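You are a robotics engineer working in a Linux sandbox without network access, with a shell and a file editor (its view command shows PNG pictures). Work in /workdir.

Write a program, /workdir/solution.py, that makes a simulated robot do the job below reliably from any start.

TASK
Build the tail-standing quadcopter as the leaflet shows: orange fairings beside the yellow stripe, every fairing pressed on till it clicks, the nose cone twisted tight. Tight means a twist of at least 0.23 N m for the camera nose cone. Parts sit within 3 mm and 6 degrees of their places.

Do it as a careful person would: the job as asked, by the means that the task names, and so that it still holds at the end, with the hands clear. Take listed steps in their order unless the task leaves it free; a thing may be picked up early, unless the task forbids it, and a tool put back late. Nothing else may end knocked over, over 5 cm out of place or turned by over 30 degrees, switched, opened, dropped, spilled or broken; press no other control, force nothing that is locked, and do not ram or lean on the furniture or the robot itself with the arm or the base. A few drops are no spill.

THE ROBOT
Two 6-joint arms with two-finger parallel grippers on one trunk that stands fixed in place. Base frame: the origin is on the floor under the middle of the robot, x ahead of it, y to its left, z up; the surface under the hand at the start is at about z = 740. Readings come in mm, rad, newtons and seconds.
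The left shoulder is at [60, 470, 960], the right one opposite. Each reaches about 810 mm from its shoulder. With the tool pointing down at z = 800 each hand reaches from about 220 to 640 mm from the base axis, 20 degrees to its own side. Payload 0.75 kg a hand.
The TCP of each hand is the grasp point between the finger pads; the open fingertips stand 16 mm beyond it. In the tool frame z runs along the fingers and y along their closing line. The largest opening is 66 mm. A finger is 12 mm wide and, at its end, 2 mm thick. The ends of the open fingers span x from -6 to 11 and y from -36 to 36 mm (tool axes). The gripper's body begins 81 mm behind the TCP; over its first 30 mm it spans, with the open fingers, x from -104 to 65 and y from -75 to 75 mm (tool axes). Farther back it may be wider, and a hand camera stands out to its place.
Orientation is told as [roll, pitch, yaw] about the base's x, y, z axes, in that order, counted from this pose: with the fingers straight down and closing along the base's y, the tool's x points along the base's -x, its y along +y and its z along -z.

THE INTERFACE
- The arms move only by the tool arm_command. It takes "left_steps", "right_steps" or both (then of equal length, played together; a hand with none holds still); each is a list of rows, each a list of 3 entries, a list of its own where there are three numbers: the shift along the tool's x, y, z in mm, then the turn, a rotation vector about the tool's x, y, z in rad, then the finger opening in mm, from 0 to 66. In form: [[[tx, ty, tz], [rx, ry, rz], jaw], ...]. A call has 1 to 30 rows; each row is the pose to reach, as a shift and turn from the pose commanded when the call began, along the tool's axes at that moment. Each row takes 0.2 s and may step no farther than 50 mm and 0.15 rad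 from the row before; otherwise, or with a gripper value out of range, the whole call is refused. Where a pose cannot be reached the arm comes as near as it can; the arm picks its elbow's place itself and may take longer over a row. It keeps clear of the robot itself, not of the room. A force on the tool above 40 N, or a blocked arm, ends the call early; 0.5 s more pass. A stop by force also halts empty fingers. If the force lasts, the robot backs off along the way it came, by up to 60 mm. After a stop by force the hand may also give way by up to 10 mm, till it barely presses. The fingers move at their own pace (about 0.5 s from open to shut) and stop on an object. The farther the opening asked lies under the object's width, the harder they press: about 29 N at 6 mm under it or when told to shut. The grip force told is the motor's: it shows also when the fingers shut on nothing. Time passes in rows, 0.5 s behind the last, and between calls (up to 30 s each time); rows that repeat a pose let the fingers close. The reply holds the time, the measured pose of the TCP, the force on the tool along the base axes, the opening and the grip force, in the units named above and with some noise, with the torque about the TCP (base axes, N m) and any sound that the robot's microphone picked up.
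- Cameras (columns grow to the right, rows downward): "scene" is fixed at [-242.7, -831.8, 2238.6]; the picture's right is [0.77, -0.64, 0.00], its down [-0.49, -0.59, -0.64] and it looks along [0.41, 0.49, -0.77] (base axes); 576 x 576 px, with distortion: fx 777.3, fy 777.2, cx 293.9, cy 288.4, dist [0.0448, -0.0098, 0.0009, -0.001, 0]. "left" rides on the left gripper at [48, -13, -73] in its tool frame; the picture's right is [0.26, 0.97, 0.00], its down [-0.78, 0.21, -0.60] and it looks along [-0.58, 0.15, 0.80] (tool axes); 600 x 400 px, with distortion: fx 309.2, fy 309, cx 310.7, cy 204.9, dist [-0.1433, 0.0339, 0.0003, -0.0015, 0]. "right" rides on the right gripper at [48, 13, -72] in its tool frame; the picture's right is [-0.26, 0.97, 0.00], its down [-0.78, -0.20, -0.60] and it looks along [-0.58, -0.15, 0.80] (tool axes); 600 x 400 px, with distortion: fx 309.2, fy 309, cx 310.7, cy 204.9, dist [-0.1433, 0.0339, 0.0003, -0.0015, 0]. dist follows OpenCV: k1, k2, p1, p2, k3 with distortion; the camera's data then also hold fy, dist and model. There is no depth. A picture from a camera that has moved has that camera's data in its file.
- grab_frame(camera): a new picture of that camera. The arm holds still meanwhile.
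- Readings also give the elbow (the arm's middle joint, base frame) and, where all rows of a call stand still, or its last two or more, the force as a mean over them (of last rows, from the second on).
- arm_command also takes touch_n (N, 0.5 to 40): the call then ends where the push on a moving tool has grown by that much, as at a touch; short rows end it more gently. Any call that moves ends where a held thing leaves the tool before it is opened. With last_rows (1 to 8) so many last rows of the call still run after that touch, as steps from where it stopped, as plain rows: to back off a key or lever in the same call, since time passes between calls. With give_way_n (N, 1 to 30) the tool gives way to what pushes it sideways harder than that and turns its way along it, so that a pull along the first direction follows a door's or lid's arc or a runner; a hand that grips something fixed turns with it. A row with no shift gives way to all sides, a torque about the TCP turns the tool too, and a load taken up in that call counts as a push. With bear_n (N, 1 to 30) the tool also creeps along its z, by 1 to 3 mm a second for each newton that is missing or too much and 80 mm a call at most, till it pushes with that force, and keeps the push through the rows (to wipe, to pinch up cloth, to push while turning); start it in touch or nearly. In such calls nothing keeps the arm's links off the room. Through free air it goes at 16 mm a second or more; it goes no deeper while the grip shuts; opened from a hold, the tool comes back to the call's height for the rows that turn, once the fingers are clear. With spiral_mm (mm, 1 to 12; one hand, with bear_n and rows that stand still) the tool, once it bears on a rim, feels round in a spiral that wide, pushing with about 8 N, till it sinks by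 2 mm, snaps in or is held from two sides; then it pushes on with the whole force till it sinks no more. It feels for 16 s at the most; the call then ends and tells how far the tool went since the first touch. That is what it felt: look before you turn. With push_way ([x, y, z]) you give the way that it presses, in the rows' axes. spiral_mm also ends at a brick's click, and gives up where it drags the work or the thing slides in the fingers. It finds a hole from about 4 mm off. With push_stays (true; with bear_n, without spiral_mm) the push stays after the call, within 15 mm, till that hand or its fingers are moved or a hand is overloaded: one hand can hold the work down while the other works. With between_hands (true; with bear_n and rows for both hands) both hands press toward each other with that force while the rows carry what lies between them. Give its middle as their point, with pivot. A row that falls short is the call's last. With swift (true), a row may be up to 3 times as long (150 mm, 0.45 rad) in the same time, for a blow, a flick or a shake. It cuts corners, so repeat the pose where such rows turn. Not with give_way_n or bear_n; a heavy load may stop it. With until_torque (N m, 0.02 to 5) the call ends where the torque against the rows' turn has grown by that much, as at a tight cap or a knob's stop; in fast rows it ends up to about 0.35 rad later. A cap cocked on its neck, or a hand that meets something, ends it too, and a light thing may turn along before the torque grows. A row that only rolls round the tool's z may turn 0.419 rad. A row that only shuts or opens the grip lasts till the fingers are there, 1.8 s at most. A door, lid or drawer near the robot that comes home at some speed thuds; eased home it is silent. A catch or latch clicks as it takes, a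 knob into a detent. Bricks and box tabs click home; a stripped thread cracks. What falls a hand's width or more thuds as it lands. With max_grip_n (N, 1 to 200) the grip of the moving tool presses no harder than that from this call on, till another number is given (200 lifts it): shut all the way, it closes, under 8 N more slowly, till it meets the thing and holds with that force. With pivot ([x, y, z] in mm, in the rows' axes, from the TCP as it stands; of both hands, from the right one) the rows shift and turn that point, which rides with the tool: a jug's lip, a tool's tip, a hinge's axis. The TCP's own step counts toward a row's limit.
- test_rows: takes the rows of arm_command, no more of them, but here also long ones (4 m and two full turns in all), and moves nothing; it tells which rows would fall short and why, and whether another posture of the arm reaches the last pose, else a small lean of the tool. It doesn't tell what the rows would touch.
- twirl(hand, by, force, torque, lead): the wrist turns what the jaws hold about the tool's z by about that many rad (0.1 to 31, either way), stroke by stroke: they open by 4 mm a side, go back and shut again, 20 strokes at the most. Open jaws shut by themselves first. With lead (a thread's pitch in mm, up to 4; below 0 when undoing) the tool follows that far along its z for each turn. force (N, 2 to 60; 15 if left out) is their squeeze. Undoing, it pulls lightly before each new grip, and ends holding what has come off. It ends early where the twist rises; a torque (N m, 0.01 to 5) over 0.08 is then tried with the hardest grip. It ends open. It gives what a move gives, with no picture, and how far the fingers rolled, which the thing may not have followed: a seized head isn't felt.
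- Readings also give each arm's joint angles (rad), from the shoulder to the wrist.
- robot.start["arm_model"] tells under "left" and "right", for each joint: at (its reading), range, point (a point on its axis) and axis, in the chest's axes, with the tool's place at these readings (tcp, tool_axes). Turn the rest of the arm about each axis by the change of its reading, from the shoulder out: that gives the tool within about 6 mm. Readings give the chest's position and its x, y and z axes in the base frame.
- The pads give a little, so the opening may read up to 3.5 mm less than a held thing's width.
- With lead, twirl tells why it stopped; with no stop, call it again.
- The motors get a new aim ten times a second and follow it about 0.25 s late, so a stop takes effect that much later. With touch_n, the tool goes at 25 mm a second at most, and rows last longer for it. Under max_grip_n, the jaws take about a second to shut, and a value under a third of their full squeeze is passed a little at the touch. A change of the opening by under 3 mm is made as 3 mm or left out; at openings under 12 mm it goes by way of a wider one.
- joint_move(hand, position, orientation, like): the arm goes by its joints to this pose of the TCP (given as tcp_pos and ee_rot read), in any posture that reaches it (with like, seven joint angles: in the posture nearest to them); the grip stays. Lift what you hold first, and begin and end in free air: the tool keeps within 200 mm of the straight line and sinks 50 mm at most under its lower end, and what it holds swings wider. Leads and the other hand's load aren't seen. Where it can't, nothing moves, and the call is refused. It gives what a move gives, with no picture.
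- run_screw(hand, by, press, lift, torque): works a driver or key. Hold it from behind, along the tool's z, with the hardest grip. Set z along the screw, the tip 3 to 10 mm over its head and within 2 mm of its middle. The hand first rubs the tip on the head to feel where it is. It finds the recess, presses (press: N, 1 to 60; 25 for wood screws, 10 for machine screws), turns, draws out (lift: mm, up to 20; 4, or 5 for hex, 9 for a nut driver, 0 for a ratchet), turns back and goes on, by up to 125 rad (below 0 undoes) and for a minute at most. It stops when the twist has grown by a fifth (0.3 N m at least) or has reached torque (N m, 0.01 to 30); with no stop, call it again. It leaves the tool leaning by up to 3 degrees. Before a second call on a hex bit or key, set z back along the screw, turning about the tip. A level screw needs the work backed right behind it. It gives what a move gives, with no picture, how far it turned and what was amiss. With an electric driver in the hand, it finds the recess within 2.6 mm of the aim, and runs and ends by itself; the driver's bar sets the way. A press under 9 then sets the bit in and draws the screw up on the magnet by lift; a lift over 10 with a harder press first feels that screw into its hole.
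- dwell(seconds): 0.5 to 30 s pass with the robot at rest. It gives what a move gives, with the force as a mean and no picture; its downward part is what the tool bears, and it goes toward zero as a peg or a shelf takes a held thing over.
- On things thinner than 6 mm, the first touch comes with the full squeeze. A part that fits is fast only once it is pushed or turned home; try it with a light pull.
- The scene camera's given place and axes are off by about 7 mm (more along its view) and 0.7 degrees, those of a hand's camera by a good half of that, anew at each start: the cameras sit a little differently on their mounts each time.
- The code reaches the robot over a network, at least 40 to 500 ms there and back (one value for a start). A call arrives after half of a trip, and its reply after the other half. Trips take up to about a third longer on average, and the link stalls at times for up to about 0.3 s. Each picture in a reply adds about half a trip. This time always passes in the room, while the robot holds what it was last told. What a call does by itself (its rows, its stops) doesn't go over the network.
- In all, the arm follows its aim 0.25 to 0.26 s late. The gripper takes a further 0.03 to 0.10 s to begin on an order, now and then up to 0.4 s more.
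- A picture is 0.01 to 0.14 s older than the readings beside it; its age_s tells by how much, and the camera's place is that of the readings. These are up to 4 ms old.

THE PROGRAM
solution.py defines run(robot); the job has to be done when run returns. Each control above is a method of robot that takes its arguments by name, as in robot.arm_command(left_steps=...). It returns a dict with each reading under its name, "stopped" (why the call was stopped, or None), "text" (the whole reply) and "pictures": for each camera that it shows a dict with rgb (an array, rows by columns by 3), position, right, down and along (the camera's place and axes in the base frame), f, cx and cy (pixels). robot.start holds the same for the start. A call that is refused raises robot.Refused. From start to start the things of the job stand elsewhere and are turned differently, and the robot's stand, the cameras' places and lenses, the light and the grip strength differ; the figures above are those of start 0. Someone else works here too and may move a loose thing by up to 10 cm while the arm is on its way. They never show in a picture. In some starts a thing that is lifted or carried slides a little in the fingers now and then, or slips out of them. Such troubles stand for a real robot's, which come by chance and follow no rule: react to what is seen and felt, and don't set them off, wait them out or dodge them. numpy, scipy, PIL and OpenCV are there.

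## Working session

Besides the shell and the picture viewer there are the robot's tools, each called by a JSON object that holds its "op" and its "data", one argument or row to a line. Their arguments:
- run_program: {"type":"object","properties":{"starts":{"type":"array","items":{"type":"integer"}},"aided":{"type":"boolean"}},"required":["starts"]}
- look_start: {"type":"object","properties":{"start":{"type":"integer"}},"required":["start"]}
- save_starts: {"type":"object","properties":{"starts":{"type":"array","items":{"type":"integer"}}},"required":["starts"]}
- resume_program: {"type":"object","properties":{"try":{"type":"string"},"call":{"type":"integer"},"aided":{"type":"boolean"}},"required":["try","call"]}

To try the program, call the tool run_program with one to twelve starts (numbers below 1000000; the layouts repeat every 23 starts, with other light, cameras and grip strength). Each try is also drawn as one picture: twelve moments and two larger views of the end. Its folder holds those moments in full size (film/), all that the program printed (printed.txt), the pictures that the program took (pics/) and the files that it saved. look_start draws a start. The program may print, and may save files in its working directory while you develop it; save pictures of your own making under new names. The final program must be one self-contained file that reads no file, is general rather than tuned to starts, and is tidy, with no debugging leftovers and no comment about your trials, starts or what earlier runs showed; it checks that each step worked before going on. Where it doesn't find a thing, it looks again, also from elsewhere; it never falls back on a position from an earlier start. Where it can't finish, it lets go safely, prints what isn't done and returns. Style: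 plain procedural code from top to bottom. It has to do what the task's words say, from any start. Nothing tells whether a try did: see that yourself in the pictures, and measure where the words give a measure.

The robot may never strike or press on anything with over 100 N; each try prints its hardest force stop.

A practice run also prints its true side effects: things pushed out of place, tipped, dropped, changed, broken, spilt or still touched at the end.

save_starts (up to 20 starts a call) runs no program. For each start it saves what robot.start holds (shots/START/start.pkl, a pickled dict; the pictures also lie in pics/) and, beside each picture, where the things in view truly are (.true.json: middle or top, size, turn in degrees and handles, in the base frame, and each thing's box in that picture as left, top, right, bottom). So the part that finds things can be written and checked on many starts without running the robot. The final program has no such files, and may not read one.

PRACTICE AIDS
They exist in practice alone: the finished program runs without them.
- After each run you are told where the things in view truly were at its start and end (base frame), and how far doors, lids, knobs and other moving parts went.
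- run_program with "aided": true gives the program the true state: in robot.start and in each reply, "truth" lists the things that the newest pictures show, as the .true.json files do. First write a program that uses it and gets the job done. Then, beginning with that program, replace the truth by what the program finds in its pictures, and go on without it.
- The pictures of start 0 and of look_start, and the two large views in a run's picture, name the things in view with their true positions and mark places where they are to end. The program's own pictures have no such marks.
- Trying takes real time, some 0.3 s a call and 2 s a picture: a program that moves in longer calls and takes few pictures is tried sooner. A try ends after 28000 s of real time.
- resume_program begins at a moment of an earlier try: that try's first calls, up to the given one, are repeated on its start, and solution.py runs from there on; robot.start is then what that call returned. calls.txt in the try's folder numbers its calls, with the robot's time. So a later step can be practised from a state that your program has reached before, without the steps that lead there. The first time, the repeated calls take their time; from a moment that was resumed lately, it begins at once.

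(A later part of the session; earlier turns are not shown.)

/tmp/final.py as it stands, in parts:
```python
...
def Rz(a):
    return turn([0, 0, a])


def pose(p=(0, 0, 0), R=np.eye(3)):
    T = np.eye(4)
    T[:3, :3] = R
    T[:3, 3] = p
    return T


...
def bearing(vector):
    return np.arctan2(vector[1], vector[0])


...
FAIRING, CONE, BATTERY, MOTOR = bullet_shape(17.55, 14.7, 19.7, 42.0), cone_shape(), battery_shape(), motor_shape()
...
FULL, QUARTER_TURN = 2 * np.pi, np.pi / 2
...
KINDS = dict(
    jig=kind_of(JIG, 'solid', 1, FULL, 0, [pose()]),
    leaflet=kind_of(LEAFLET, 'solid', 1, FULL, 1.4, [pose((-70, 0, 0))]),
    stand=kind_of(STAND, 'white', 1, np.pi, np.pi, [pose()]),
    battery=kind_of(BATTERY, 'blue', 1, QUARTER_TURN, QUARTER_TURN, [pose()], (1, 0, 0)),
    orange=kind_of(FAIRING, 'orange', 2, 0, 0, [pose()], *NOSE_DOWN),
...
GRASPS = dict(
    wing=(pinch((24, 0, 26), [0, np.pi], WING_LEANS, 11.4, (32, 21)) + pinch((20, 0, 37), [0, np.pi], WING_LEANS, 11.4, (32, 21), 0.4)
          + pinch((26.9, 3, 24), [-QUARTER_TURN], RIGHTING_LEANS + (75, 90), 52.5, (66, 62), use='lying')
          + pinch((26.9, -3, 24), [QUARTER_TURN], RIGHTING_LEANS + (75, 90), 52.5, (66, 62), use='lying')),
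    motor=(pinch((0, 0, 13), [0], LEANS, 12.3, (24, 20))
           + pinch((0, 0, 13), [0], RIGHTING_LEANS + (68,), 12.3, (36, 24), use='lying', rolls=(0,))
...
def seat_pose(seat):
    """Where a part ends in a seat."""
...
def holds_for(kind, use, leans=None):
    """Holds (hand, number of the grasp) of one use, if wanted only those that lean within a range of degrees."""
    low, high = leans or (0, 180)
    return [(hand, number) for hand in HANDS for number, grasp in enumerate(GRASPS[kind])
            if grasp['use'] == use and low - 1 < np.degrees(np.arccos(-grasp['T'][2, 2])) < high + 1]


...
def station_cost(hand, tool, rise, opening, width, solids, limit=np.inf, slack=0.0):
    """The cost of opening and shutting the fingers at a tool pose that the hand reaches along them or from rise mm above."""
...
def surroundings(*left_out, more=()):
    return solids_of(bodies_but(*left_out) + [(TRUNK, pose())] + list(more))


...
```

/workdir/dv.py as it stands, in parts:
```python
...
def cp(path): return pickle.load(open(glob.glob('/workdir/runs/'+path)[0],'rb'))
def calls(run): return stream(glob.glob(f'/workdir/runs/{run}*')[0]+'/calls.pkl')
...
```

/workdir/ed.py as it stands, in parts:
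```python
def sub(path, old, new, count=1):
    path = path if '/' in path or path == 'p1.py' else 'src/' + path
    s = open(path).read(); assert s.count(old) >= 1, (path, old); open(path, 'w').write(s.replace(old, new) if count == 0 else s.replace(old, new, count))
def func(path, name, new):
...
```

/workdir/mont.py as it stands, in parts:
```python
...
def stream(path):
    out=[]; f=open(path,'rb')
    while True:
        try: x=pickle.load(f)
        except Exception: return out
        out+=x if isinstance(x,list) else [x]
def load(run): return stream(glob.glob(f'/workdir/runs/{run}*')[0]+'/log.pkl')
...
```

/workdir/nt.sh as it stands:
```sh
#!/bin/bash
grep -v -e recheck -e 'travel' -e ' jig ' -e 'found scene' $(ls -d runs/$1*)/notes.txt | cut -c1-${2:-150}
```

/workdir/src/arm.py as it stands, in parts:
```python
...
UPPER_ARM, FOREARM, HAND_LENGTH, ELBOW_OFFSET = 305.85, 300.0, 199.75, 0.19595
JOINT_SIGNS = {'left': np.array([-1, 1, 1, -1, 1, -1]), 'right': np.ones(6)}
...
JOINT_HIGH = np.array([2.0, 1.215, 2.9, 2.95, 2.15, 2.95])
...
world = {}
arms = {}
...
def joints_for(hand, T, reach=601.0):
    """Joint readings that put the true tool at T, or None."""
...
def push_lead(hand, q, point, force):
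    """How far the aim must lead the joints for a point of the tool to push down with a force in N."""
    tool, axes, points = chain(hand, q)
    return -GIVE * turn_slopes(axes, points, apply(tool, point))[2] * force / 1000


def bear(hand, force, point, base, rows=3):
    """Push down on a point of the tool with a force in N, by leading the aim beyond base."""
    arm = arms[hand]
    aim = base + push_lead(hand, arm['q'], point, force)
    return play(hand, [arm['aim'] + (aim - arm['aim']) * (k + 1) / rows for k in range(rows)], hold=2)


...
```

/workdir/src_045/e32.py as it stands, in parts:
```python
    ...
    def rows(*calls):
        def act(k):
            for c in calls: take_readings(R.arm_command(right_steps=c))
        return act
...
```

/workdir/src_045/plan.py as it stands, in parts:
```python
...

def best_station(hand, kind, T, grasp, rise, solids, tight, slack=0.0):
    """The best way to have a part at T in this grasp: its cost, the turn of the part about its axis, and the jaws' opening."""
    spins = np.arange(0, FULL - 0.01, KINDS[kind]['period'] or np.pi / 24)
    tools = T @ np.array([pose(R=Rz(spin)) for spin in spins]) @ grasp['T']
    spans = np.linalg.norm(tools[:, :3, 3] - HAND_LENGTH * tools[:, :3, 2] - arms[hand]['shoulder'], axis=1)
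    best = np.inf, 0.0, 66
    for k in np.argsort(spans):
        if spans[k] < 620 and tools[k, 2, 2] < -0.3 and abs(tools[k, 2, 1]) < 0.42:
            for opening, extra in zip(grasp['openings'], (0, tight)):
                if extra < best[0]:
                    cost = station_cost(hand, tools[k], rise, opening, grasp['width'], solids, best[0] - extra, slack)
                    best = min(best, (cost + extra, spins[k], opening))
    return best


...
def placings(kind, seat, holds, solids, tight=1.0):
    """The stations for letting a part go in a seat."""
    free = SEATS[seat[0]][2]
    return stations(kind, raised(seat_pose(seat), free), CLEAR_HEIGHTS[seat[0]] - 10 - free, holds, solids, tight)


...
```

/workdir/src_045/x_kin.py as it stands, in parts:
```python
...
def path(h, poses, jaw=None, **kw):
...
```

{"op": "run_program", "data": {
  "starts": [223,153,231]
}}

```text
start 223: the program ran to its end; ended at 162 s after 56 calls; force stops 0; side effects: none; picture: runs/047_start223/film.png
truly, at the start (base frame, mm): wing middle [420.0, 103.0, 772.0], turned -12.0 degrees; wing motor middle [428.0, -108.0, 771.0], turned 17.0 degrees; wing middle [552.0, 138.0, 772.0], turned -2.0 degrees; wing motor middle [443.0, -160.0, 771.0], turned 17.0 degrees; wing middle [503.0, 277.0, 772.0], turned -18.0 degrees; wing motor middle [459.0, -212.0, 771.0], turned 17.0 degrees; wing middle [498.0, 412.0, 772.0], turned -24.0 degrees; wing motor middle [475.0, -263.0, 771.0], turned 17.0 degrees; blue battery middle [638.0, -130.0, 777.0], turned -70.0 degrees; white fairing middle [650.0, -237.0, 761.0], turned 8.0 degrees; white fairing middle [579.0, -232.0, 761.0], turned -38.0 degrees; orange fairing middle [577.0, -146.0, 761.0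], turned -3.0 degrees; orange fairing middle [587.0, -302.0, 761.0], turned 1.0 degrees; camera nose cone middle [753.0, -171.0, 778.0], turned -65.0 degrees; striped fuselage middle [525.0, 0.0, 812.0], turned -90.0 degrees; motor stand middle [451.0, -186.0, 759.0], turned -73.0 degrees
truly, at the end (base frame, mm): wing middle [420.0, 103.0, 772.0], turned -12.0 degrees; wing motor middle [428.0, -108.0, 771.0], turned 17.0 degrees; wing middle [552.0, 138.0, 772.0], turned -2.0 degrees; wing motor middle [443.0, -160.0, 771.0], turned 17.0 degrees; wing middle [503.0, 277.0, 772.0], turned -18.0 degrees; wing motor middle [459.0, -212.0, 771.0], turned 17.0 degrees; wing middle [498.0, 412.0, 772.0], turned -24.0 degrees; wing motor middle [475.0, -263.0, 771.0], turned 17.0 degrees; blue battery middle [638.0, -130.0, 777.0], turned -70.0 degrees; white fairing middle [650.0, -237.0, 761.0], turned 8.0 degrees; white fairing middle [579.0, -232.0, 761.0], turned -38.0 degrees; orange fairing middle [577.0, -146.0, 761.0], turned -3.0 degrees; orange fairing middle [587.0, -302.0, 761.0], turned 1.0 degrees; camera nose cone middle [753.0, -171.0, 778.0], turned -65.0 degrees
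[523.43  -4.51 739.87] [514.05  -1.1  740.  ] 0.0 156.5 [('jig', 1)]
The quadcopter is built.
real 153 {'joint_move': 1, 'arm_command': 92, 'grab_frame': 38}
MB 153 cpu 21

start 153: the program ran to its end; ended at 138 s after 55 calls; force stops 0; side effects: none; picture: runs/047_start153/film.png
truly, at the start (base frame, mm): wing middle [435.0, 144.0, 772.0], turned 25.0 degrees; wing middle [479.0, 215.0, 772.0], turned 5.0 degrees; wing motor middle [369.0, -235.0, 771.0], turned 38.0 degrees; wing middle [434.0, 296.0, 772.0], turned -32.0 degrees; wing motor middle [401.0, -277.0, 771.0], turned 38.0 degrees; wing middle [463.0, 405.0, 772.0], turned -15.0 degrees; wing motor middle [434.0, -320.0, 771.0], turned 38.0 degrees; blue battery middle [638.0, -175.0, 777.0], turned -69.0 degrees; white fairing middle [654.0, -122.0, 761.0], turned 3.0 degrees; white fairing middle [639.0, -361.0, 761.0], turned 34.0 degrees; orange fairing middle [637.0, -53.0, 761.0], turned -34.0 degrees; orange fairing middle [573.0, -223.0, 761.0], turned 16.0 degrees; camera nose cone middle [688.0, -260.0, 778.0], turned -57.0 degrees; striped fuselage middle [525.0, 0.0, 812.0], turned -90.0 degrees
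truly, at the end (base frame, mm): wing middle [435.0, 144.0, 772.0], turned 25.0 degrees; wing motor middle [336.0, -192.0, 771.0], turned 38.0 degrees; wing middle [479.0, 215.0, 772.0], turned 5.0 degrees; wing motor middle [369.0, -235.0, 771.0], turned 38.0 degrees; wing middle [434.0, 296.0, 772.0], turned -32.0 degrees; wing motor middle [401.0, -277.0, 771.0], turned 38.0 degrees; wing middle [463.0, 405.0, 772.0], turned -15.0 degrees; wing motor middle [434.0, -320.0, 771.0], turned 38.0 degrees; blue battery middle [638.0, -175.0, 777.0], turned -69.0 degrees; white fairing middle [654.0, -122.0, 761.0], turned 3.0 degrees; white fairing middle [639.0, -361.0, 761.0], turned 34.0 degrees; orange fairing middle [637.0, -53.0, 761.0], turned -34.0 degrees; orange fairing middle [573.0, -223.0, 761.0], turned 16.0 degrees; camera nose cone middle [688.0, -260.0, 778.0], turned -57.0 degrees; motor stand middle [385.0, -256.0, 759.0], turned -52.0 degrees
[529.35   2.24 740.72] [518.62   5.24 740.  ] 0.0 135.2 [('jig', 1)]
The quadcopter is built.
real 138 {'joint_move': 1, 'arm_command': 83, 'grab_frame': 34}
MB 152 cpu 19

start 231: the program ran to its end; ended at 180 s after 62 calls; force stops 0; side effects: none; picture: runs/047_start231/film.png
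truly, at the start (base frame, mm): wing middle [577.0, 123.0, 772.0], turned -33.0 degrees; wing motor middle [320.0, -119.0, 771.0], turned 38.0 degrees; wing middle [485.0, 238.0, 772.0], turned 11.0 degrees; wing motor middle [353.0, -161.0, 771.0], turned 38.0 degrees; wing middle [579.0, 304.0, 772.0], turned -6.0 degrees; wing motor middle [386.0, -204.0, 771.0], turned 38.0 degrees; wing middle [567.0, 390.0, 772.0], turned 41.0 degrees; wing motor middle [419.0, -246.0, 771.0], turned 38.0 degrees; blue battery middle [641.0, -166.0, 777.0], turned -46.0 degrees; white fairing middle [512.0, -232.0, 761.0], turned 28.0 degrees; white fairing middle [647.0, -254.0, 761.0], turned 18.0 degrees; orange fairing middle [511.0, -145.0, 761.0], turned -5.0 degrees; orange fairing middle [514.0, -320.0, 761.0], turned -28.0 degrees; camera nose cone middle [744.0, -196.0, 778.0], turned -64.0 degrees; motor stand middle [370.0, -182.0, 759.0], turned -52.0 degrees; striped fuselage middle [525.0, 0.0, 812.0], turned -90.0 degrees
truly, at the end (base frame, mm): wing middle [577.0, 123.0, 772.0], turned -33.0 degrees; wing motor middle [320.0, -119.0, 771.0], turned 38.0 degrees; wing middle [485.0, 238.0, 772.0], turned 11.0 degrees; wing motor middle [353.0, -161.0, 771.0], turned 38.0 degrees; wing middle [579.0, 304.0, 772.0], turned -6.0 degrees; wing motor middle [386.0, -204.0, 771.0], turned 38.0 degrees; wing middle [567.0, 390.0, 772.0], turned 41.0 degrees; wing motor middle [419.0, -246.0, 771.0], turned 38.0 degrees; blue battery middle [641.0, -166.0, 777.0], turned -46.0 degrees; white fairing middle [512.0, -232.0, 761.0], turned 28.0 degrees; white fairing middle [647.0, -254.0, 761.0], turned 18.0 degrees; orange fairing middle [511.0, -145.0, 761.0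], turned -5.0 degrees; orange fairing middle [514.0, -320.0, 761.0], turned -28.0 degrees; camera nose cone middle [744.0, -196.0, 778.0], turned -64.0 degrees
[523.58   0.71 739.35] [495.32  -2.02 740.  ] 0.0 174.5 [('jig', 1)]
The quadcopter is built.
real 167 {'joint_move': 2, 'arm_command': 108, 'grab_frame': 37}
MB 152 cpu 19
```

```bash
cd /workdir; ./nt.sh 046_start221 170 | awk '$1>=509 && $1<=600' | cut -c1-130; echo; ./nt.sh 046_start224 170 | grep -v -e hover -e twist -e '^[0-9]* held' -e seated -e fuselage -e gripped -e 'ring off' -e drawn -e press -e release -e 'heard: snap' -e ' CP ' | cut -c1-170 | head -150
```

```text
509 CP 2 open 1198.00
509 MOVE battery right (bay,0) 0.33 40.00 [707.7 -182.9 739.5]
518 hover 4 [0.4 -0.6 0.8]
519 gripped battery right 26.80 28.10
521 held battery [1.0 -0.3 0.5 0.00 -0.02 -0.03] 0.84 158.23
523 held battery [-1.6 0.5 1.5 0.01 0.03 -0.01] 0.63 124.93
523 fuselage [0.6 -0.19 0.02] 0.76 38.82
528 hover 3 [0.14 0.17 -2.1]
531 held battery [-1.5 -0.4 0.15 -0.01 0.02 0.00] 0.73 122.75
531 fuselage [1.4 -0.13 0.15] 0.58 59.08
531 probe (bay,0) 0 [1.9 -0.6 54.6] [1.4 3.9 9.2]
535 hover 2 [-0.09 0.5 -1.1]
538 held battery [-1.0 -0.03 0.09 -0.00 0.02 0.00] 0.80 130.45
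538 fuselage [1.9 0.02 0.3] 0.63 61.23
538 probe (bay,0) 0 [1.1 0.17 54.4] [1.8 2.7 10.0]
545 hover 5 [0.18 -0.21 -0.14]
547 held battery [0.03 0.08 0.02 0.00 0.00 -0.00] 0.77 137.25
547 fuselage [0.24 -0.7 0.00] 0.60 48.34
547 probe (bay,0) 0 [2.4 -0.02 55.4] [5.6 5.9 5.6]
553 hover 4 [0.3 0.13 -0.5]
555 held battery [0.05 -0.12 -0.01 -0.00 -0.00 -0.00] 0.74 122.27
555 fuselage [0.10 -0.8 -0.09] 0.58 46.71
555 probe (bay,0) 0 [2.3 -0.20 55.3] [0.9 2.7 5.0]
559 hover 2 [0.02 -0.11 -1.5]
561 held battery [0.04 0.02 -0.01 0.00 -0.00 -0.00] 0.76 126.82
561 fuselage [0.3 -0.6 -0.06] 0.60 48.89
561 probe (bay,0) 0 [2.9 -0.07 55.3] [4.6 4.1 6.5]
567 hover 4 [0.4 0.04 -1.8]
569 held battery [-0.05 0.03 0.03 0.00 0.00 -0.00] 0.69 124.20
569 fuselage [0.13 -0.8 -0.07] 0.59 46.37
569 probe (bay,0) 0 [1.9 -0.6 55.9] [0.9 1.6 4.4]
574 hover 3 [-0.20 -0.18 -1.1]
576 held battery [-0.09 -0.17 -0.04 -0.00 0.00 0.00] 0.77 126.39
576 fuselage [1.4 -0.3 0.02] 0.61 57.93
576 probe (bay,0) 0 [0.7 -0.09 54.8] [2.3 3.8 6.9]
579 hover 1 [-0.4 0.05 -2.0]
582 held battery [-0.8 -0.03 0.11 -0.00 0.01 0.00] 0.74 121.29
582 fuselage [2.5 0.5 0.5] 0.63 59.39
582 probe (bay,0) 1 [1.7 -0.02 54.6] [1.5 2.5 8.9]
585 hover 1 [-0.09 0.08 -3.1]
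587 held battery [-0.09 -0.01 0.02 -0.00 0.00 0.00] 0.74 120.30
587 fuselage [2.1 0.21 0.3] 0.59 53.80
587 probe (bay,0) 1 [1.7 -0.20 55.3] [0.3 1.6 6.3]
591 hover 2 [0.04 0.14 -1.6]
594 held battery [-0.8 -0.07 0.08 -0.00 0.01 0.00] 0.73 116.88
594 fuselage [2.1 0.22 0.3] 0.63 57.48
594 probe (bay,0) 1 [1.1 0.09 54.7] [1.2 2.8 8.2]
596 set aside (table,350,60,0,z1.0) 1.16
598 held battery [0.7 -0.6 -0.22 -0.01 0.00 0.00] 0.85 145.56

51 stripe [108.5 -140.0 -70.0 -210.0]
52 MOVE white right (table,295,-60,0,z1.0) 1.69 24.00 [657.9 -202.8 740.6]
73 MOVE wing right (slot,0) 0.38 38.00 [445.5 24.9 740.8]
95 probe (slot,0) 0 [0.6 -0.8 55.8] [0.5 1.6 3.6]
102 fitted (slot,0) True True [-0.3 -0.3 0.3 -0.00 0.00 0.03]
103 MOVE wing left (table,570,180,-90,z1.0) 5.53 10.00 [480.3 139.4 740.2]
124 MOVE wing left (slot,3) 3.01 61.00 [570.4 179.4 740.7]
144 probe (slot,3) 0 [-0.6 -0.7 52.2] [-10.3 16.0 2.1]
152 fitted (slot,3) True True [0.5 -0.4 -0.01 0.00 0.00 -0.00]
153 MOVE wing left (slot,1) 2.11 38.00 [422.2 295.9 740.9]
172 probe (slot,1) 0 [-4.7 0.6 71.4] [3.4 -3.4 6.0]
186 probe (slot,1) 0 [-1.7 0.6 54.8] [0.7 -0.3 3.7]
192 fitted (slot,1) True True [0.3 -0.04 0.5 0.00 0.00 -0.01]
193 MOVE wing left (table,295,60,-30,z1.0) 2.53 0.00 [379.1 215.4 740.6]
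212 MOVE wing right (slot,2) 0.02 10.00 [295.0 60.0 740.4]
231 probe (slot,2) 0 [0.06 -0.08 57.1] [1.1 1.3 3.4]
239 fitted (slot,2) True True [0.5 0.3 -0.4 0.00 0.00 -0.00]
240 MOVE motor right (ring,0) 2.59 33.00 [384.2 -219.9 778.1]
261 probe (ring,0) 0 [-1.8 0.19 14.8] [-1.1 -0.7 3.5]
266 fitted (ring,0) True True [0.7 -0.9 -0.14 -0.00 -0.00 -2.9]
267 MOVE motor right (ring,3) 0.13 24.00 [398.1 -272.1 778.4]
287 probe (ring,3) 0 [0.6 -0.04 15.0] [-1.7 1.4 3.3]
292 fitted (ring,3) True True [-0.8 -0.7 -1.1 -0.00 0.00 -1.8]
293 MOVE motor right (ring,1) 0.03 12.00 [413.5 -325.2 778.2]
316 probe (ring,1) 0 [0.7 -1.9 24.2] [5.0 8.7 11.4]
326 probe (ring,1) 0 [-0.6 -2.3 24.1] [3.0 4.2 9.4]
335 probe (ring,1) 0 [1.4 1.9 16.5] [1.1 1.3 3.0]
343 fitted (ring,1) True True [0.8 0.8 -1.1 0.00 0.00 1.0]
344 MOVE motor right (ring,2) 0.03 12.00 [428.1 -378.5 779.4]
361 probe (ring,2) 0 [1.2 -0.4 15.4] [-0.3 1.3 3.1]
366 fitted (ring,2) True True [0.8 0.7 -1.2 -0.00 0.00 0.3]
367 MOVE white left (cap,0) 4.17 62.00 [295.0 -60.4 740.7]
392 probe (cap,0) 0 [0.4 2.5 6.2] [7.1 -2.3 2.6]
401 probe (cap,0) 0 [0.8 1.2 6.0] [-11.1 8.7 5.1]
408 probe (cap,0) 0 [0.19 0.7 5.9] [-15.6 9.8 5.7]
415 probe (cap,0) 1 [0.7 0.8 6.0] [-4.7 4.2 4.4]
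422 probe (cap,0) 1 [0.14 1.6 4.7] [2.0 -0.7 2.6]
432 probe (cap,0) 1 [0.5 0.15 1.3] [-5.3 4.2 3.9]
437 !!  left hand out of reach, approached as far as the arm can: row 3 (row 3: joint 2 at its end (1 is at the shoulder); short by 5.0 mm and 0.017 rad)
449 probe (cap,0) 0 [0.4 1.8 5.7] [9.2 -5.4 0.7]
459 probe (cap,0) 0 [0.8 2.6 5.7] [-14.7 9.2 8.8]
471 probe (cap,0) 0 [-0.02 3.2 6.1] [-15.6 10.5 7.9]
481 probe (cap,0) 0 [0.04 0.4 1.2] [-13.2 9.0 3.9]
487 !!  left hand out of reach, approached as far as the arm can: row 2 (row 2: joint 2 at its end (1 is at the shoulder); short by 5.0 mm and 0.0 rad)
501 probe (cap,0) 0 [0.7 1.0 4.3] [-17.4 11.7 7.3]
509 probe (cap,0) 0 [0.6 -0.4 1.1] [-15.8 10.2 5.8]
514 !!  left hand out of reach, approached as far as the arm can: row 2 (row 2: joint 2 at its end (1 is at the shoulder); short by 5.0 mm and 0.0 rad)
519 LOST white [586.2 -21.6 874.8]
524 MOVE white left (cap,0) 4.71 68.00 [587.6 -32.0 820.0]
545 probe (cap,0) 0 [1.0 1.7 5.3] [-17.0 11.8 6.9]
553 probe (cap,0) 0 [0.02 0.4 2.0] [-6.3 4.6 4.1]
564 fitted (cap,0) True True [-0.5 -0.13 0.3 -0.00 0.00 0.00]
565 MOVE white right (cap,3) 0.24 33.00 [636.6 -370.4 740.7]
586 probe (cap,3) 0 [0.20 0.6 1.3] [-3.1 -1.2 3.1]
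596 fitted (cap,3) True True [0.8 0.3 0.06 0.00 0.00 -1.4]
597 MOVE orange right (cap,1) 0.03 12.00 [531.0 -424.1 740.3]
616 probe (cap,1) 0 [-1.0 -0.11 2.3] [-1.7 -0.6 8.4]
624 fitted (cap,1) True True [1.2 0.7 -0.13 0.00 -0.00 1.3]
625 MOVE orange right (cap,2) 0.03 12.00 [601.0 -268.7 739.6]
646 probe (cap,2) 0 [-1.4 0.9 6.0] [-1.1 -0.7 9.8]
651 probe (cap,2) 0 [-0.22 0.4 1.4] [0.5 0.4 5.4]
660 fitted (cap,2) True True [1.0 0.6 -0.8 -0.00 0.00 1.6]
661 MOVE battery right (bay,0) 0.12 24.00 [670.5 -266.1 739.6]
677 probe (bay,0) 0 [0.9 0.4 50.7] [5.0 4.2 2.1]
685 fitted (bay,0) True True [-0.24 -0.7 -0.7 0.00 0.00 0.01]
686 MOVE cone right (nose,0) 0.33 40.00 [758.1 -312.9 739.7]
688 lens True 28.65 0.95
688 replan cone [-0.6 0.3 1.1 -0.00 0.00 0.5] inf
690 MOVE cone right (nose,0) 0.84 40.00 [757.5 -312.5 740.7]
692 lens True 28.72 0.94
694 lens True 27.91 0.93
709 probe (nose,0) 0 [-0.11 0.13 2.9] [1.0 -0.20 5.6]
719 fitted (nose,0) True True [-0.7 0.3 2.3 0.00 -0.00 -0.3]
747 stroke right 0.26 15.16 131.60 True
763 stroke right 0.91 -1.77 131.28 True
766 lens True 0.87 0.90
```

```bash
cd /workdir; cat > t42.py <<'E'
from dv import *
C=calls('046_start224')
for e in C:
    if e['n'] in list(range(430,439))+list(range(553,560)):
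        r=e['r']
        if 'left_joint angles' in r: print(e['n'],e['name'],np.round(np.delete(r['left_joint angles'],2)*JOINT_SIGNS['left'],3), np.round(e['aim']['left'],3), r['left_wrist_force'])
# largest joint 2 at presses over runs
import re
for run in sorted(glob.glob('runs/04[36]_*')):
    try: C={e['n']:e for e in stream(run+'/calls.pkl')}
    except Exception: continue
    out=[];hand=None
    for l in open(run+'/notes.txt'):
        w=l.split()
        if w[1]=='MOVE': hand=w[3]
        if w[1]=='press' and w[2]=='12':
            q=np.delete(C[int(w[0])]['r'][hand+'_joint angles'],2)*JOINT_SIGNS[hand]; out.append('%.2f/%.2f'%(q[1],q[2]))
    print(run,*out)
print(C[1]['r'].keys())
E
python3 t42.py 2>&1 | cut -c1-220; grep -l "at its end" runs/0[34]*/notes.txt; python3 -c "
import pickle,glob
s=pickle.load(open(glob.glob('shots/*/start.pkl')[0],'rb')); print(s['arm_model']['left']['range'])"
```

```text
430 arm_command [-0.57  1.19  0.65 -1.23  0.8   1.51] [-0.57  1.17  0.64 -1.23  0.8   1.5 ] [2.7, -1.3, 2.2]
431 arm_command [-0.57  1.19  0.65 -1.23  0.8   1.51] [-0.57  1.18  0.63 -1.24  0.8   1.51] [-5.3, 4.2, 3.9]
433 arm_command [-0.57  1.2   0.65 -1.24  0.8   1.52] [-0.57  1.18  0.63 -1.24  0.8   1.52] [-8.9, 7.4, 5.5]
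434 arm_command [-0.57  1.2   0.65 -1.24  0.8   1.52] [-0.57  1.19  0.63 -1.24  0.8   1.52] [-15.3, 10.0, 6.9]
435 arm_command [-0.57  1.2   0.64 -1.25  0.8   1.53] [-0.57  1.19  0.63 -1.24  0.8   1.52] [2.9, -1.1, 4.1]
436 arm_command [-0.57  1.2   0.64 -1.25  0.79  1.53] [-0.57  1.2   0.63 -1.25  0.79  1.53] [-2.4, 3.0, 12.9]
437 arm_command [-0.57  1.2   0.65 -1.26  0.79  1.54] [-0.57  1.22  0.64 -1.23  0.79  1.53] [8.3, -4.6, 12.8]
438 joint_move [-0.57  1.19  0.66 -1.26  0.79  1.53] [-0.57  1.17  0.64 -1.27  0.79  1.54] [-11.7, 7.4, 2.1]
554 arm_command [-0.56  1.19  0.69 -1.37  0.79  1.65] [-0.56  1.18  0.68 -1.38  0.79  1.65] [-1.1, 2.1, 3.6]
555 arm_command [-0.56  1.19  0.69 -1.38  0.79  1.66] [-0.56  1.18  0.68 -1.39  0.79  1.65] [-7.5, 5.9, 6.8]
556 arm_command [-0.56  1.2   0.69 -1.4   0.8   1.66] [-0.56  1.19  0.68 -1.39  0.79  1.66] [-11.1, 8.6, 15.1]
557 arm_command [-0.56  1.2   0.69 -1.4   0.79  1.67] [-0.56  1.22  0.69 -1.37  0.79  1.66] [6.8, -4.0, 13.4]
558 arm_command [-0.56  1.2   0.7  -1.4   0.79  1.68] [-0.56  1.23  0.7  -1.36  0.79  1.66] [10.1, -4.1, 14.4]
559 joint_move [-0.56  1.19  0.71 -1.4   0.79  1.67] [-0.56  1.17  0.69 -1.41  0.79  1.68] [-11.6, 5.0, 1.6]
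runs/043_start185 1.08/0.72 1.06/0.77 1.12/0.69 0.74/1.18
runs/043_start187 1.17/0.68 1.00/0.78 0.91/0.85 0.54/1.54
runs/043_start193 1.20/0.58 1.09/0.74 1.10/0.73 0.64/1.53
runs/043_start195 1.07/0.75 1.09/0.75 1.10/0.73 0.75/1.15
runs/043_start196 1.07/0.75 1.15/0.68 1.14/0.69 0.78/1.09
runs/043_start198 1.11/0.71 1.18/0.61 1.12/0.74 0.78/1.10
runs/043_start200 1.08/0.77 1.16/0.60 1.08/0.72 0.72/1.20
runs/043_start201 1.21/0.60 1.20/0.63 1.01/0.76 0.93/0.82 0.58/1.48
runs/043_start202 1.09/0.73 1.12/0.68 1.11/0.72 0.60/1.48
runs/043_start203 1.17/0.64 1.09/0.74 0.81/1.05 0.74/1.17
runs/046_start219 1.09/0.70 1.15/0.67 1.17/0.63 0.79/1.09
runs/046_start220 1.10/0.73 1.19/0.60 1.09/0.72 0.78/1.10
runs/046_start221 1.10/0.73 1.13/0.65 1.13/0.66 0.77/1.12
runs/046_start222 1.10/0.74 1.11/0.72 0.75/1.15 0.64/1.43
runs/046_start223
runs/046_start224 1.20/0.64 1.20/0.67 1.21/0.70 1.20/0.69 1.01/0.77 0.94/0.80 0.55/1.53
runs/046_start225 1.06/0.86 1.16/0.65 1.07/0.76 0.60/1.48
runs/046_start226 1.17/0.65 1.10/0.76 1.09/0.75 0.76/1.13
runs/046_start228 1.07/0.79 1.15/0.68 1.13/0.67 0.76/1.13
runs/046_start230 1.14/0.71 1.13/0.56 1.12/0.70 0.75/1.16
dict_keys(['stopped', 'text', 'clock', 'left_tcp_pos', 'left_ee_rot', 'left_wrist_force', 'left_moment', 'left_gripper_width', 'left_grasp_force', 'left_joint angles', 'left_elbow', 'right_tcp_pos', 'right_ee_rot', 'righ
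runs/043_start201/notes.txt
runs/046_start224/notes.txt
[[-3.05433, 3.05433], [-1.81514, 1.22173], [0.0, 0.0], [0.03491, 3.10669], [-3.05433, 3.05433], [-1.8326, 2.19911], [-3.05433, 3.05433]]
```

```bash
cd /workdir; ls runs/046_start224/ | tr '\n' ' '; cat > t43.py <<'E'
from dv import *
n,(w,a)=cp('046_start224/cp_367.pkl'); world.update(w); arms.update(a)
seat=('cap',0); kind='white'
T=seat_pose(seat); print(T[:3,3], world['jig'][:3,3], arms['left']['errors'][:12])
solids=surroundings()
for hand,number in holds_for(kind,'standing'):
    g=GRASPS[kind][number]; rows=[]
    for spin in np.arange(0,FULL,np.pi/24):
        tool=T@pose(R=Rz(spin))@g['T']
        c=min(station_cost(hand,tool,27,o,g['width'],solids)+x for o,x in zip(g['openings'],(0,.3)))
        if c<np.inf:
            q=joints_for(hand,tool,603); rows.append((c,q[1],q[2],np.degrees(bearing(tool[:3,2]))))
    if rows: print(hand,g['point'][2],round(np.degrees(np.arccos(-g['T'][2,2]))),' | '.join('%.1f q2 %.3f q3 %.2f h %.0f'%r for r in sorted(rows)[:4]))
E
python3 t43.py
```

```text
calls.pkl calls.txt cp_103.pkl cp_124.pkl cp_153.pkl cp_193.pkl cp_212.pkl cp_240.pkl cp_267.pkl cp_293.pkl cp_344.pkl cp_367.pkl cp_52.pkl cp_524.pkl cp_565.pkl cp_597.pkl cp_625.pkl cp_661.pkl cp_686.pkl cp_690.pkl cp_720.pkl film film.png log.pkl notes.txt pics printed.txt solution.py [587.08 -32.15 818.66] [523.69 -95.4  740.72] [ 0.   -0.    0.01  0.01  0.02  0.03  0.6   0.01 -0.01  0.   -0.    0.  ]
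left 23.0 56 2.5 q2 1.108 q3 0.73 h -74
left 23.0 62 1.3 q2 1.196 q3 0.61 h -82 | 2.5 q2 1.091 q3 0.83 h -74
left 23.0 68 1.3 q2 1.192 q3 0.69 h -82
```

```bash
cd /workdir; cat > edit18.py <<'E'
from ed import *
func('plan.py','best_station','''def pressing_cost(hand, tool):
    """The shoulder needs travel to spare if the hand is to press down from a pose."""
    q = joints_for(hand, tool, 604.0)
    return np.inf if q is None else (max(q[1] - JOINT_HIGH[1] + 0.065, 0) / 0.03) ** 2


def best_station(hand, kind, T, grasp, rise, solids, tight, slack=0.0):
    """The best way to have a part at T in this grasp: its cost, the turn of the part about its axis, and the jaws' opening."""
    pressed = KINDS[kind]['shape'] is FAIRING and T[2, 3] > world['jig'][2, 3] + 40
    spins = np.arange(0, FULL - 0.01, KINDS[kind]['period'] or np.pi / (48 if pressed else 24))
    tools = T @ np.array([pose(R=Rz(spin)) for spin in spins]) @ grasp['T']
    spans = np.linalg.norm(tools[:, :3, 3] - HAND_LENGTH * tools[:, :3, 2] - arms[hand]['shoulder'], axis=1)
    best = np.inf, 0.0, 66
    for k in np.argsort(spans):
        if spans[k] < 620 and tools[k, 2, 2] < -0.3 and abs(tools[k, 2, 1]) < 0.42:
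            for opening, extra in zip(grasp['openings'], np.add((0, tight), pressing_cost(hand, tools[k]) if pressed else 0)):
                if extra < best[0]:
                    cost = station_cost(hand, tools[k], rise, opening, grasp['width'], solids, best[0] - extra, slack)
                    best = min(best, (cost + extra, spins[k], opening))
    return best
''')
sub('arm.py','''    aim = base + push_lead(hand, arm['q'], point, force)
''','''    aim = np.minimum(base + push_lead(hand, arm['q'], point, force), JOINT_HIGH + 0.004)
''')
E
python3 edit18.py; cat > t43.py <<'E'
from dv import *
import re
for run in sorted(glob.glob('runs/04[36]_*')):
    ns=[(int(l.split()[0]),l.split()[2],int(l.split()[4][5])) for l in open(run+'/notes.txt') if ' MOVE ' in l and '(cap,' in l]
    out=[];seen=set()
    for n,kind,k in ns:
        if k in seen or not os.path.exists(f'{run}/cp_{n}.pkl'): continue
        seen.add(k)
        _,(w,a)=pickle.load(open(f'{run}/cp_{n}.pkl','rb')); world.clear(); world.update(w); arms.update(a); world['slack']=0
        t0=time.time()
        P=placings(kind,('cap',k),holds_for(kind,'standing'),surroundings(),0.3)
        if not P: out.append('NONE'); continue
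        h=min(P,key=P.get); g=GRASPS[kind][h[1]]
        tool=seat_pose(('cap',k))@pose(R=Rz(P[h][1]))@g['T']; q=joints_for(h[0],tool,604)
        out.append('%s%d z%d l%d c%.1f q%.2f/%.2f %.0fs'%(h[0][0],k,g['point'][2],round(np.degrees(np.arccos(-g['T'][2,2]))),P[h][0],q[1],q[2],time.time()-t0))
    print(run[5:],' | '.join(out[:3]))
E
python3 t43.py
```

```text
043_start185 l0 z14 l56 c0.6 q1.12/0.72 1s | r3 z14 l56 c1.0 q1.10/0.77 1s | l1 z14 l12 c0.0 q0.75/1.15 1s
043_start187 l0 z23 l68 c3.2 q1.17/0.74 1s | r3 z14 l40 c0.2 q1.05/0.73 1s | r1 z14 l12 c0.0 q0.93/0.81 1s
043_start193 l0 z14 l56 c0.9 q1.11/0.75 1s | r3 z14 l56 c0.9 q1.15/0.67 1s | l1 z14 l12 c0.0 q0.73/1.19 1s
043_start195 l0 z14 l56 c0.6 q1.12/0.73 1s | r3 z23 l56 c1.3 q1.09/0.77 1s | l1 z14 l12 c0.0 q0.74/1.18 1s
043_start196 l0 z14 l56 c0.5 q1.12/0.74 1s | r3 z14 l62 c0.8 q1.15/0.74 1s | l1 z14 l12 c0.0 q0.74/1.18 1s
043_start198 l0 z14 l56 c0.9 q1.10/0.78 1s | r3 z14 l56 c0.9 q1.16/0.65 1s | l1 z14 l12 c0.0 q0.76/1.14 1s
043_start200 l0 z14 l62 c0.8 q1.15/0.74 1s | r3 z14 l56 c1.0 q1.10/0.77 1s | l1 z14 l12 c0.0 q0.75/1.15 1s
043_start201 l0 z23 l62 c2.1 q1.14/0.72 1s | r3 z14 l33 c0.1 q1.00/0.77 1s | r1 z14 l12 c0.0 q0.93/0.82 1s
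043_start202 l0 z14 l56 c0.8 q1.10/0.77 1s | r3 z14 l56 c0.5 q1.13/0.72 1s | l1 z14 l12 c0.0 q0.74/1.17 1s
043_start203 l0 z14 l62 c0.8 q1.15/0.73 1s | r3 z14 l56 c1.0 q1.10/0.77 1s | l1 z14 l12 c0.0 q0.78/1.10 1s
046_start219 l0 z14 l56 c1.0 q1.13/0.71 1s | r3 z14 l62 c0.7 q1.14/0.75 1s | l1 z14 l12 c0.0 q0.74/1.17 1s
046_start220 l0 z14 l56 c1.0 q1.10/0.78 1s | r3 z23 l51 c1.3 q1.04/0.80 1s | l1 z14 l12 c0.0 q0.76/1.14 1s
046_start221 l0 z14 l56 c0.8 q1.15/0.67 1s | r3 z14 l56 c0.7 q1.10/0.76 1s | l1 z14 l12 c0.0 q0.76/1.14 1s
046_start222 l0 z23 l56 c1.3 q1.09/0.77 1s | r3 z14 l56 c0.7 q1.09/0.79 1s | l1 z14 l12 c0.0 q0.75/1.15 1s
046_start223 
046_start224 l0 z23 l62 c2.6 q1.14/0.73 1s | r3 z14 l33 c0.1 q1.00/0.78 1s | r1 z14 l12 c0.0 q0.92/0.84 1s
046_start225 l0 z14 l56 c0.9 q1.12/0.73 1s | r3 z23 l56 c1.4 q1.09/0.77 1s | l1 z14 l12 c0.0 q0.74/1.17 1s
046_start226 l0 z23 l62 c1.4 q1.14/0.72 1s | r3 z14 l56 c1.0 q1.12/0.74 1s | l1 z14 l12 c0.0 q0.78/1.10 1s
046_start228 l0 z14 l56 c0.7 q1.13/0.71 1s | r3 z14 l62 c0.5 q1.15/0.74 1s | l1 z14 l12 c0.0 q0.74/1.17 1s
046_start230 l0 z14 l62 c0.9 q1.14/0.76 1s | r3 z14 l62 c0.7 q1.15/0.73 1s | l1 z14 l12 c0.0 q0.76/1.14 1s
```

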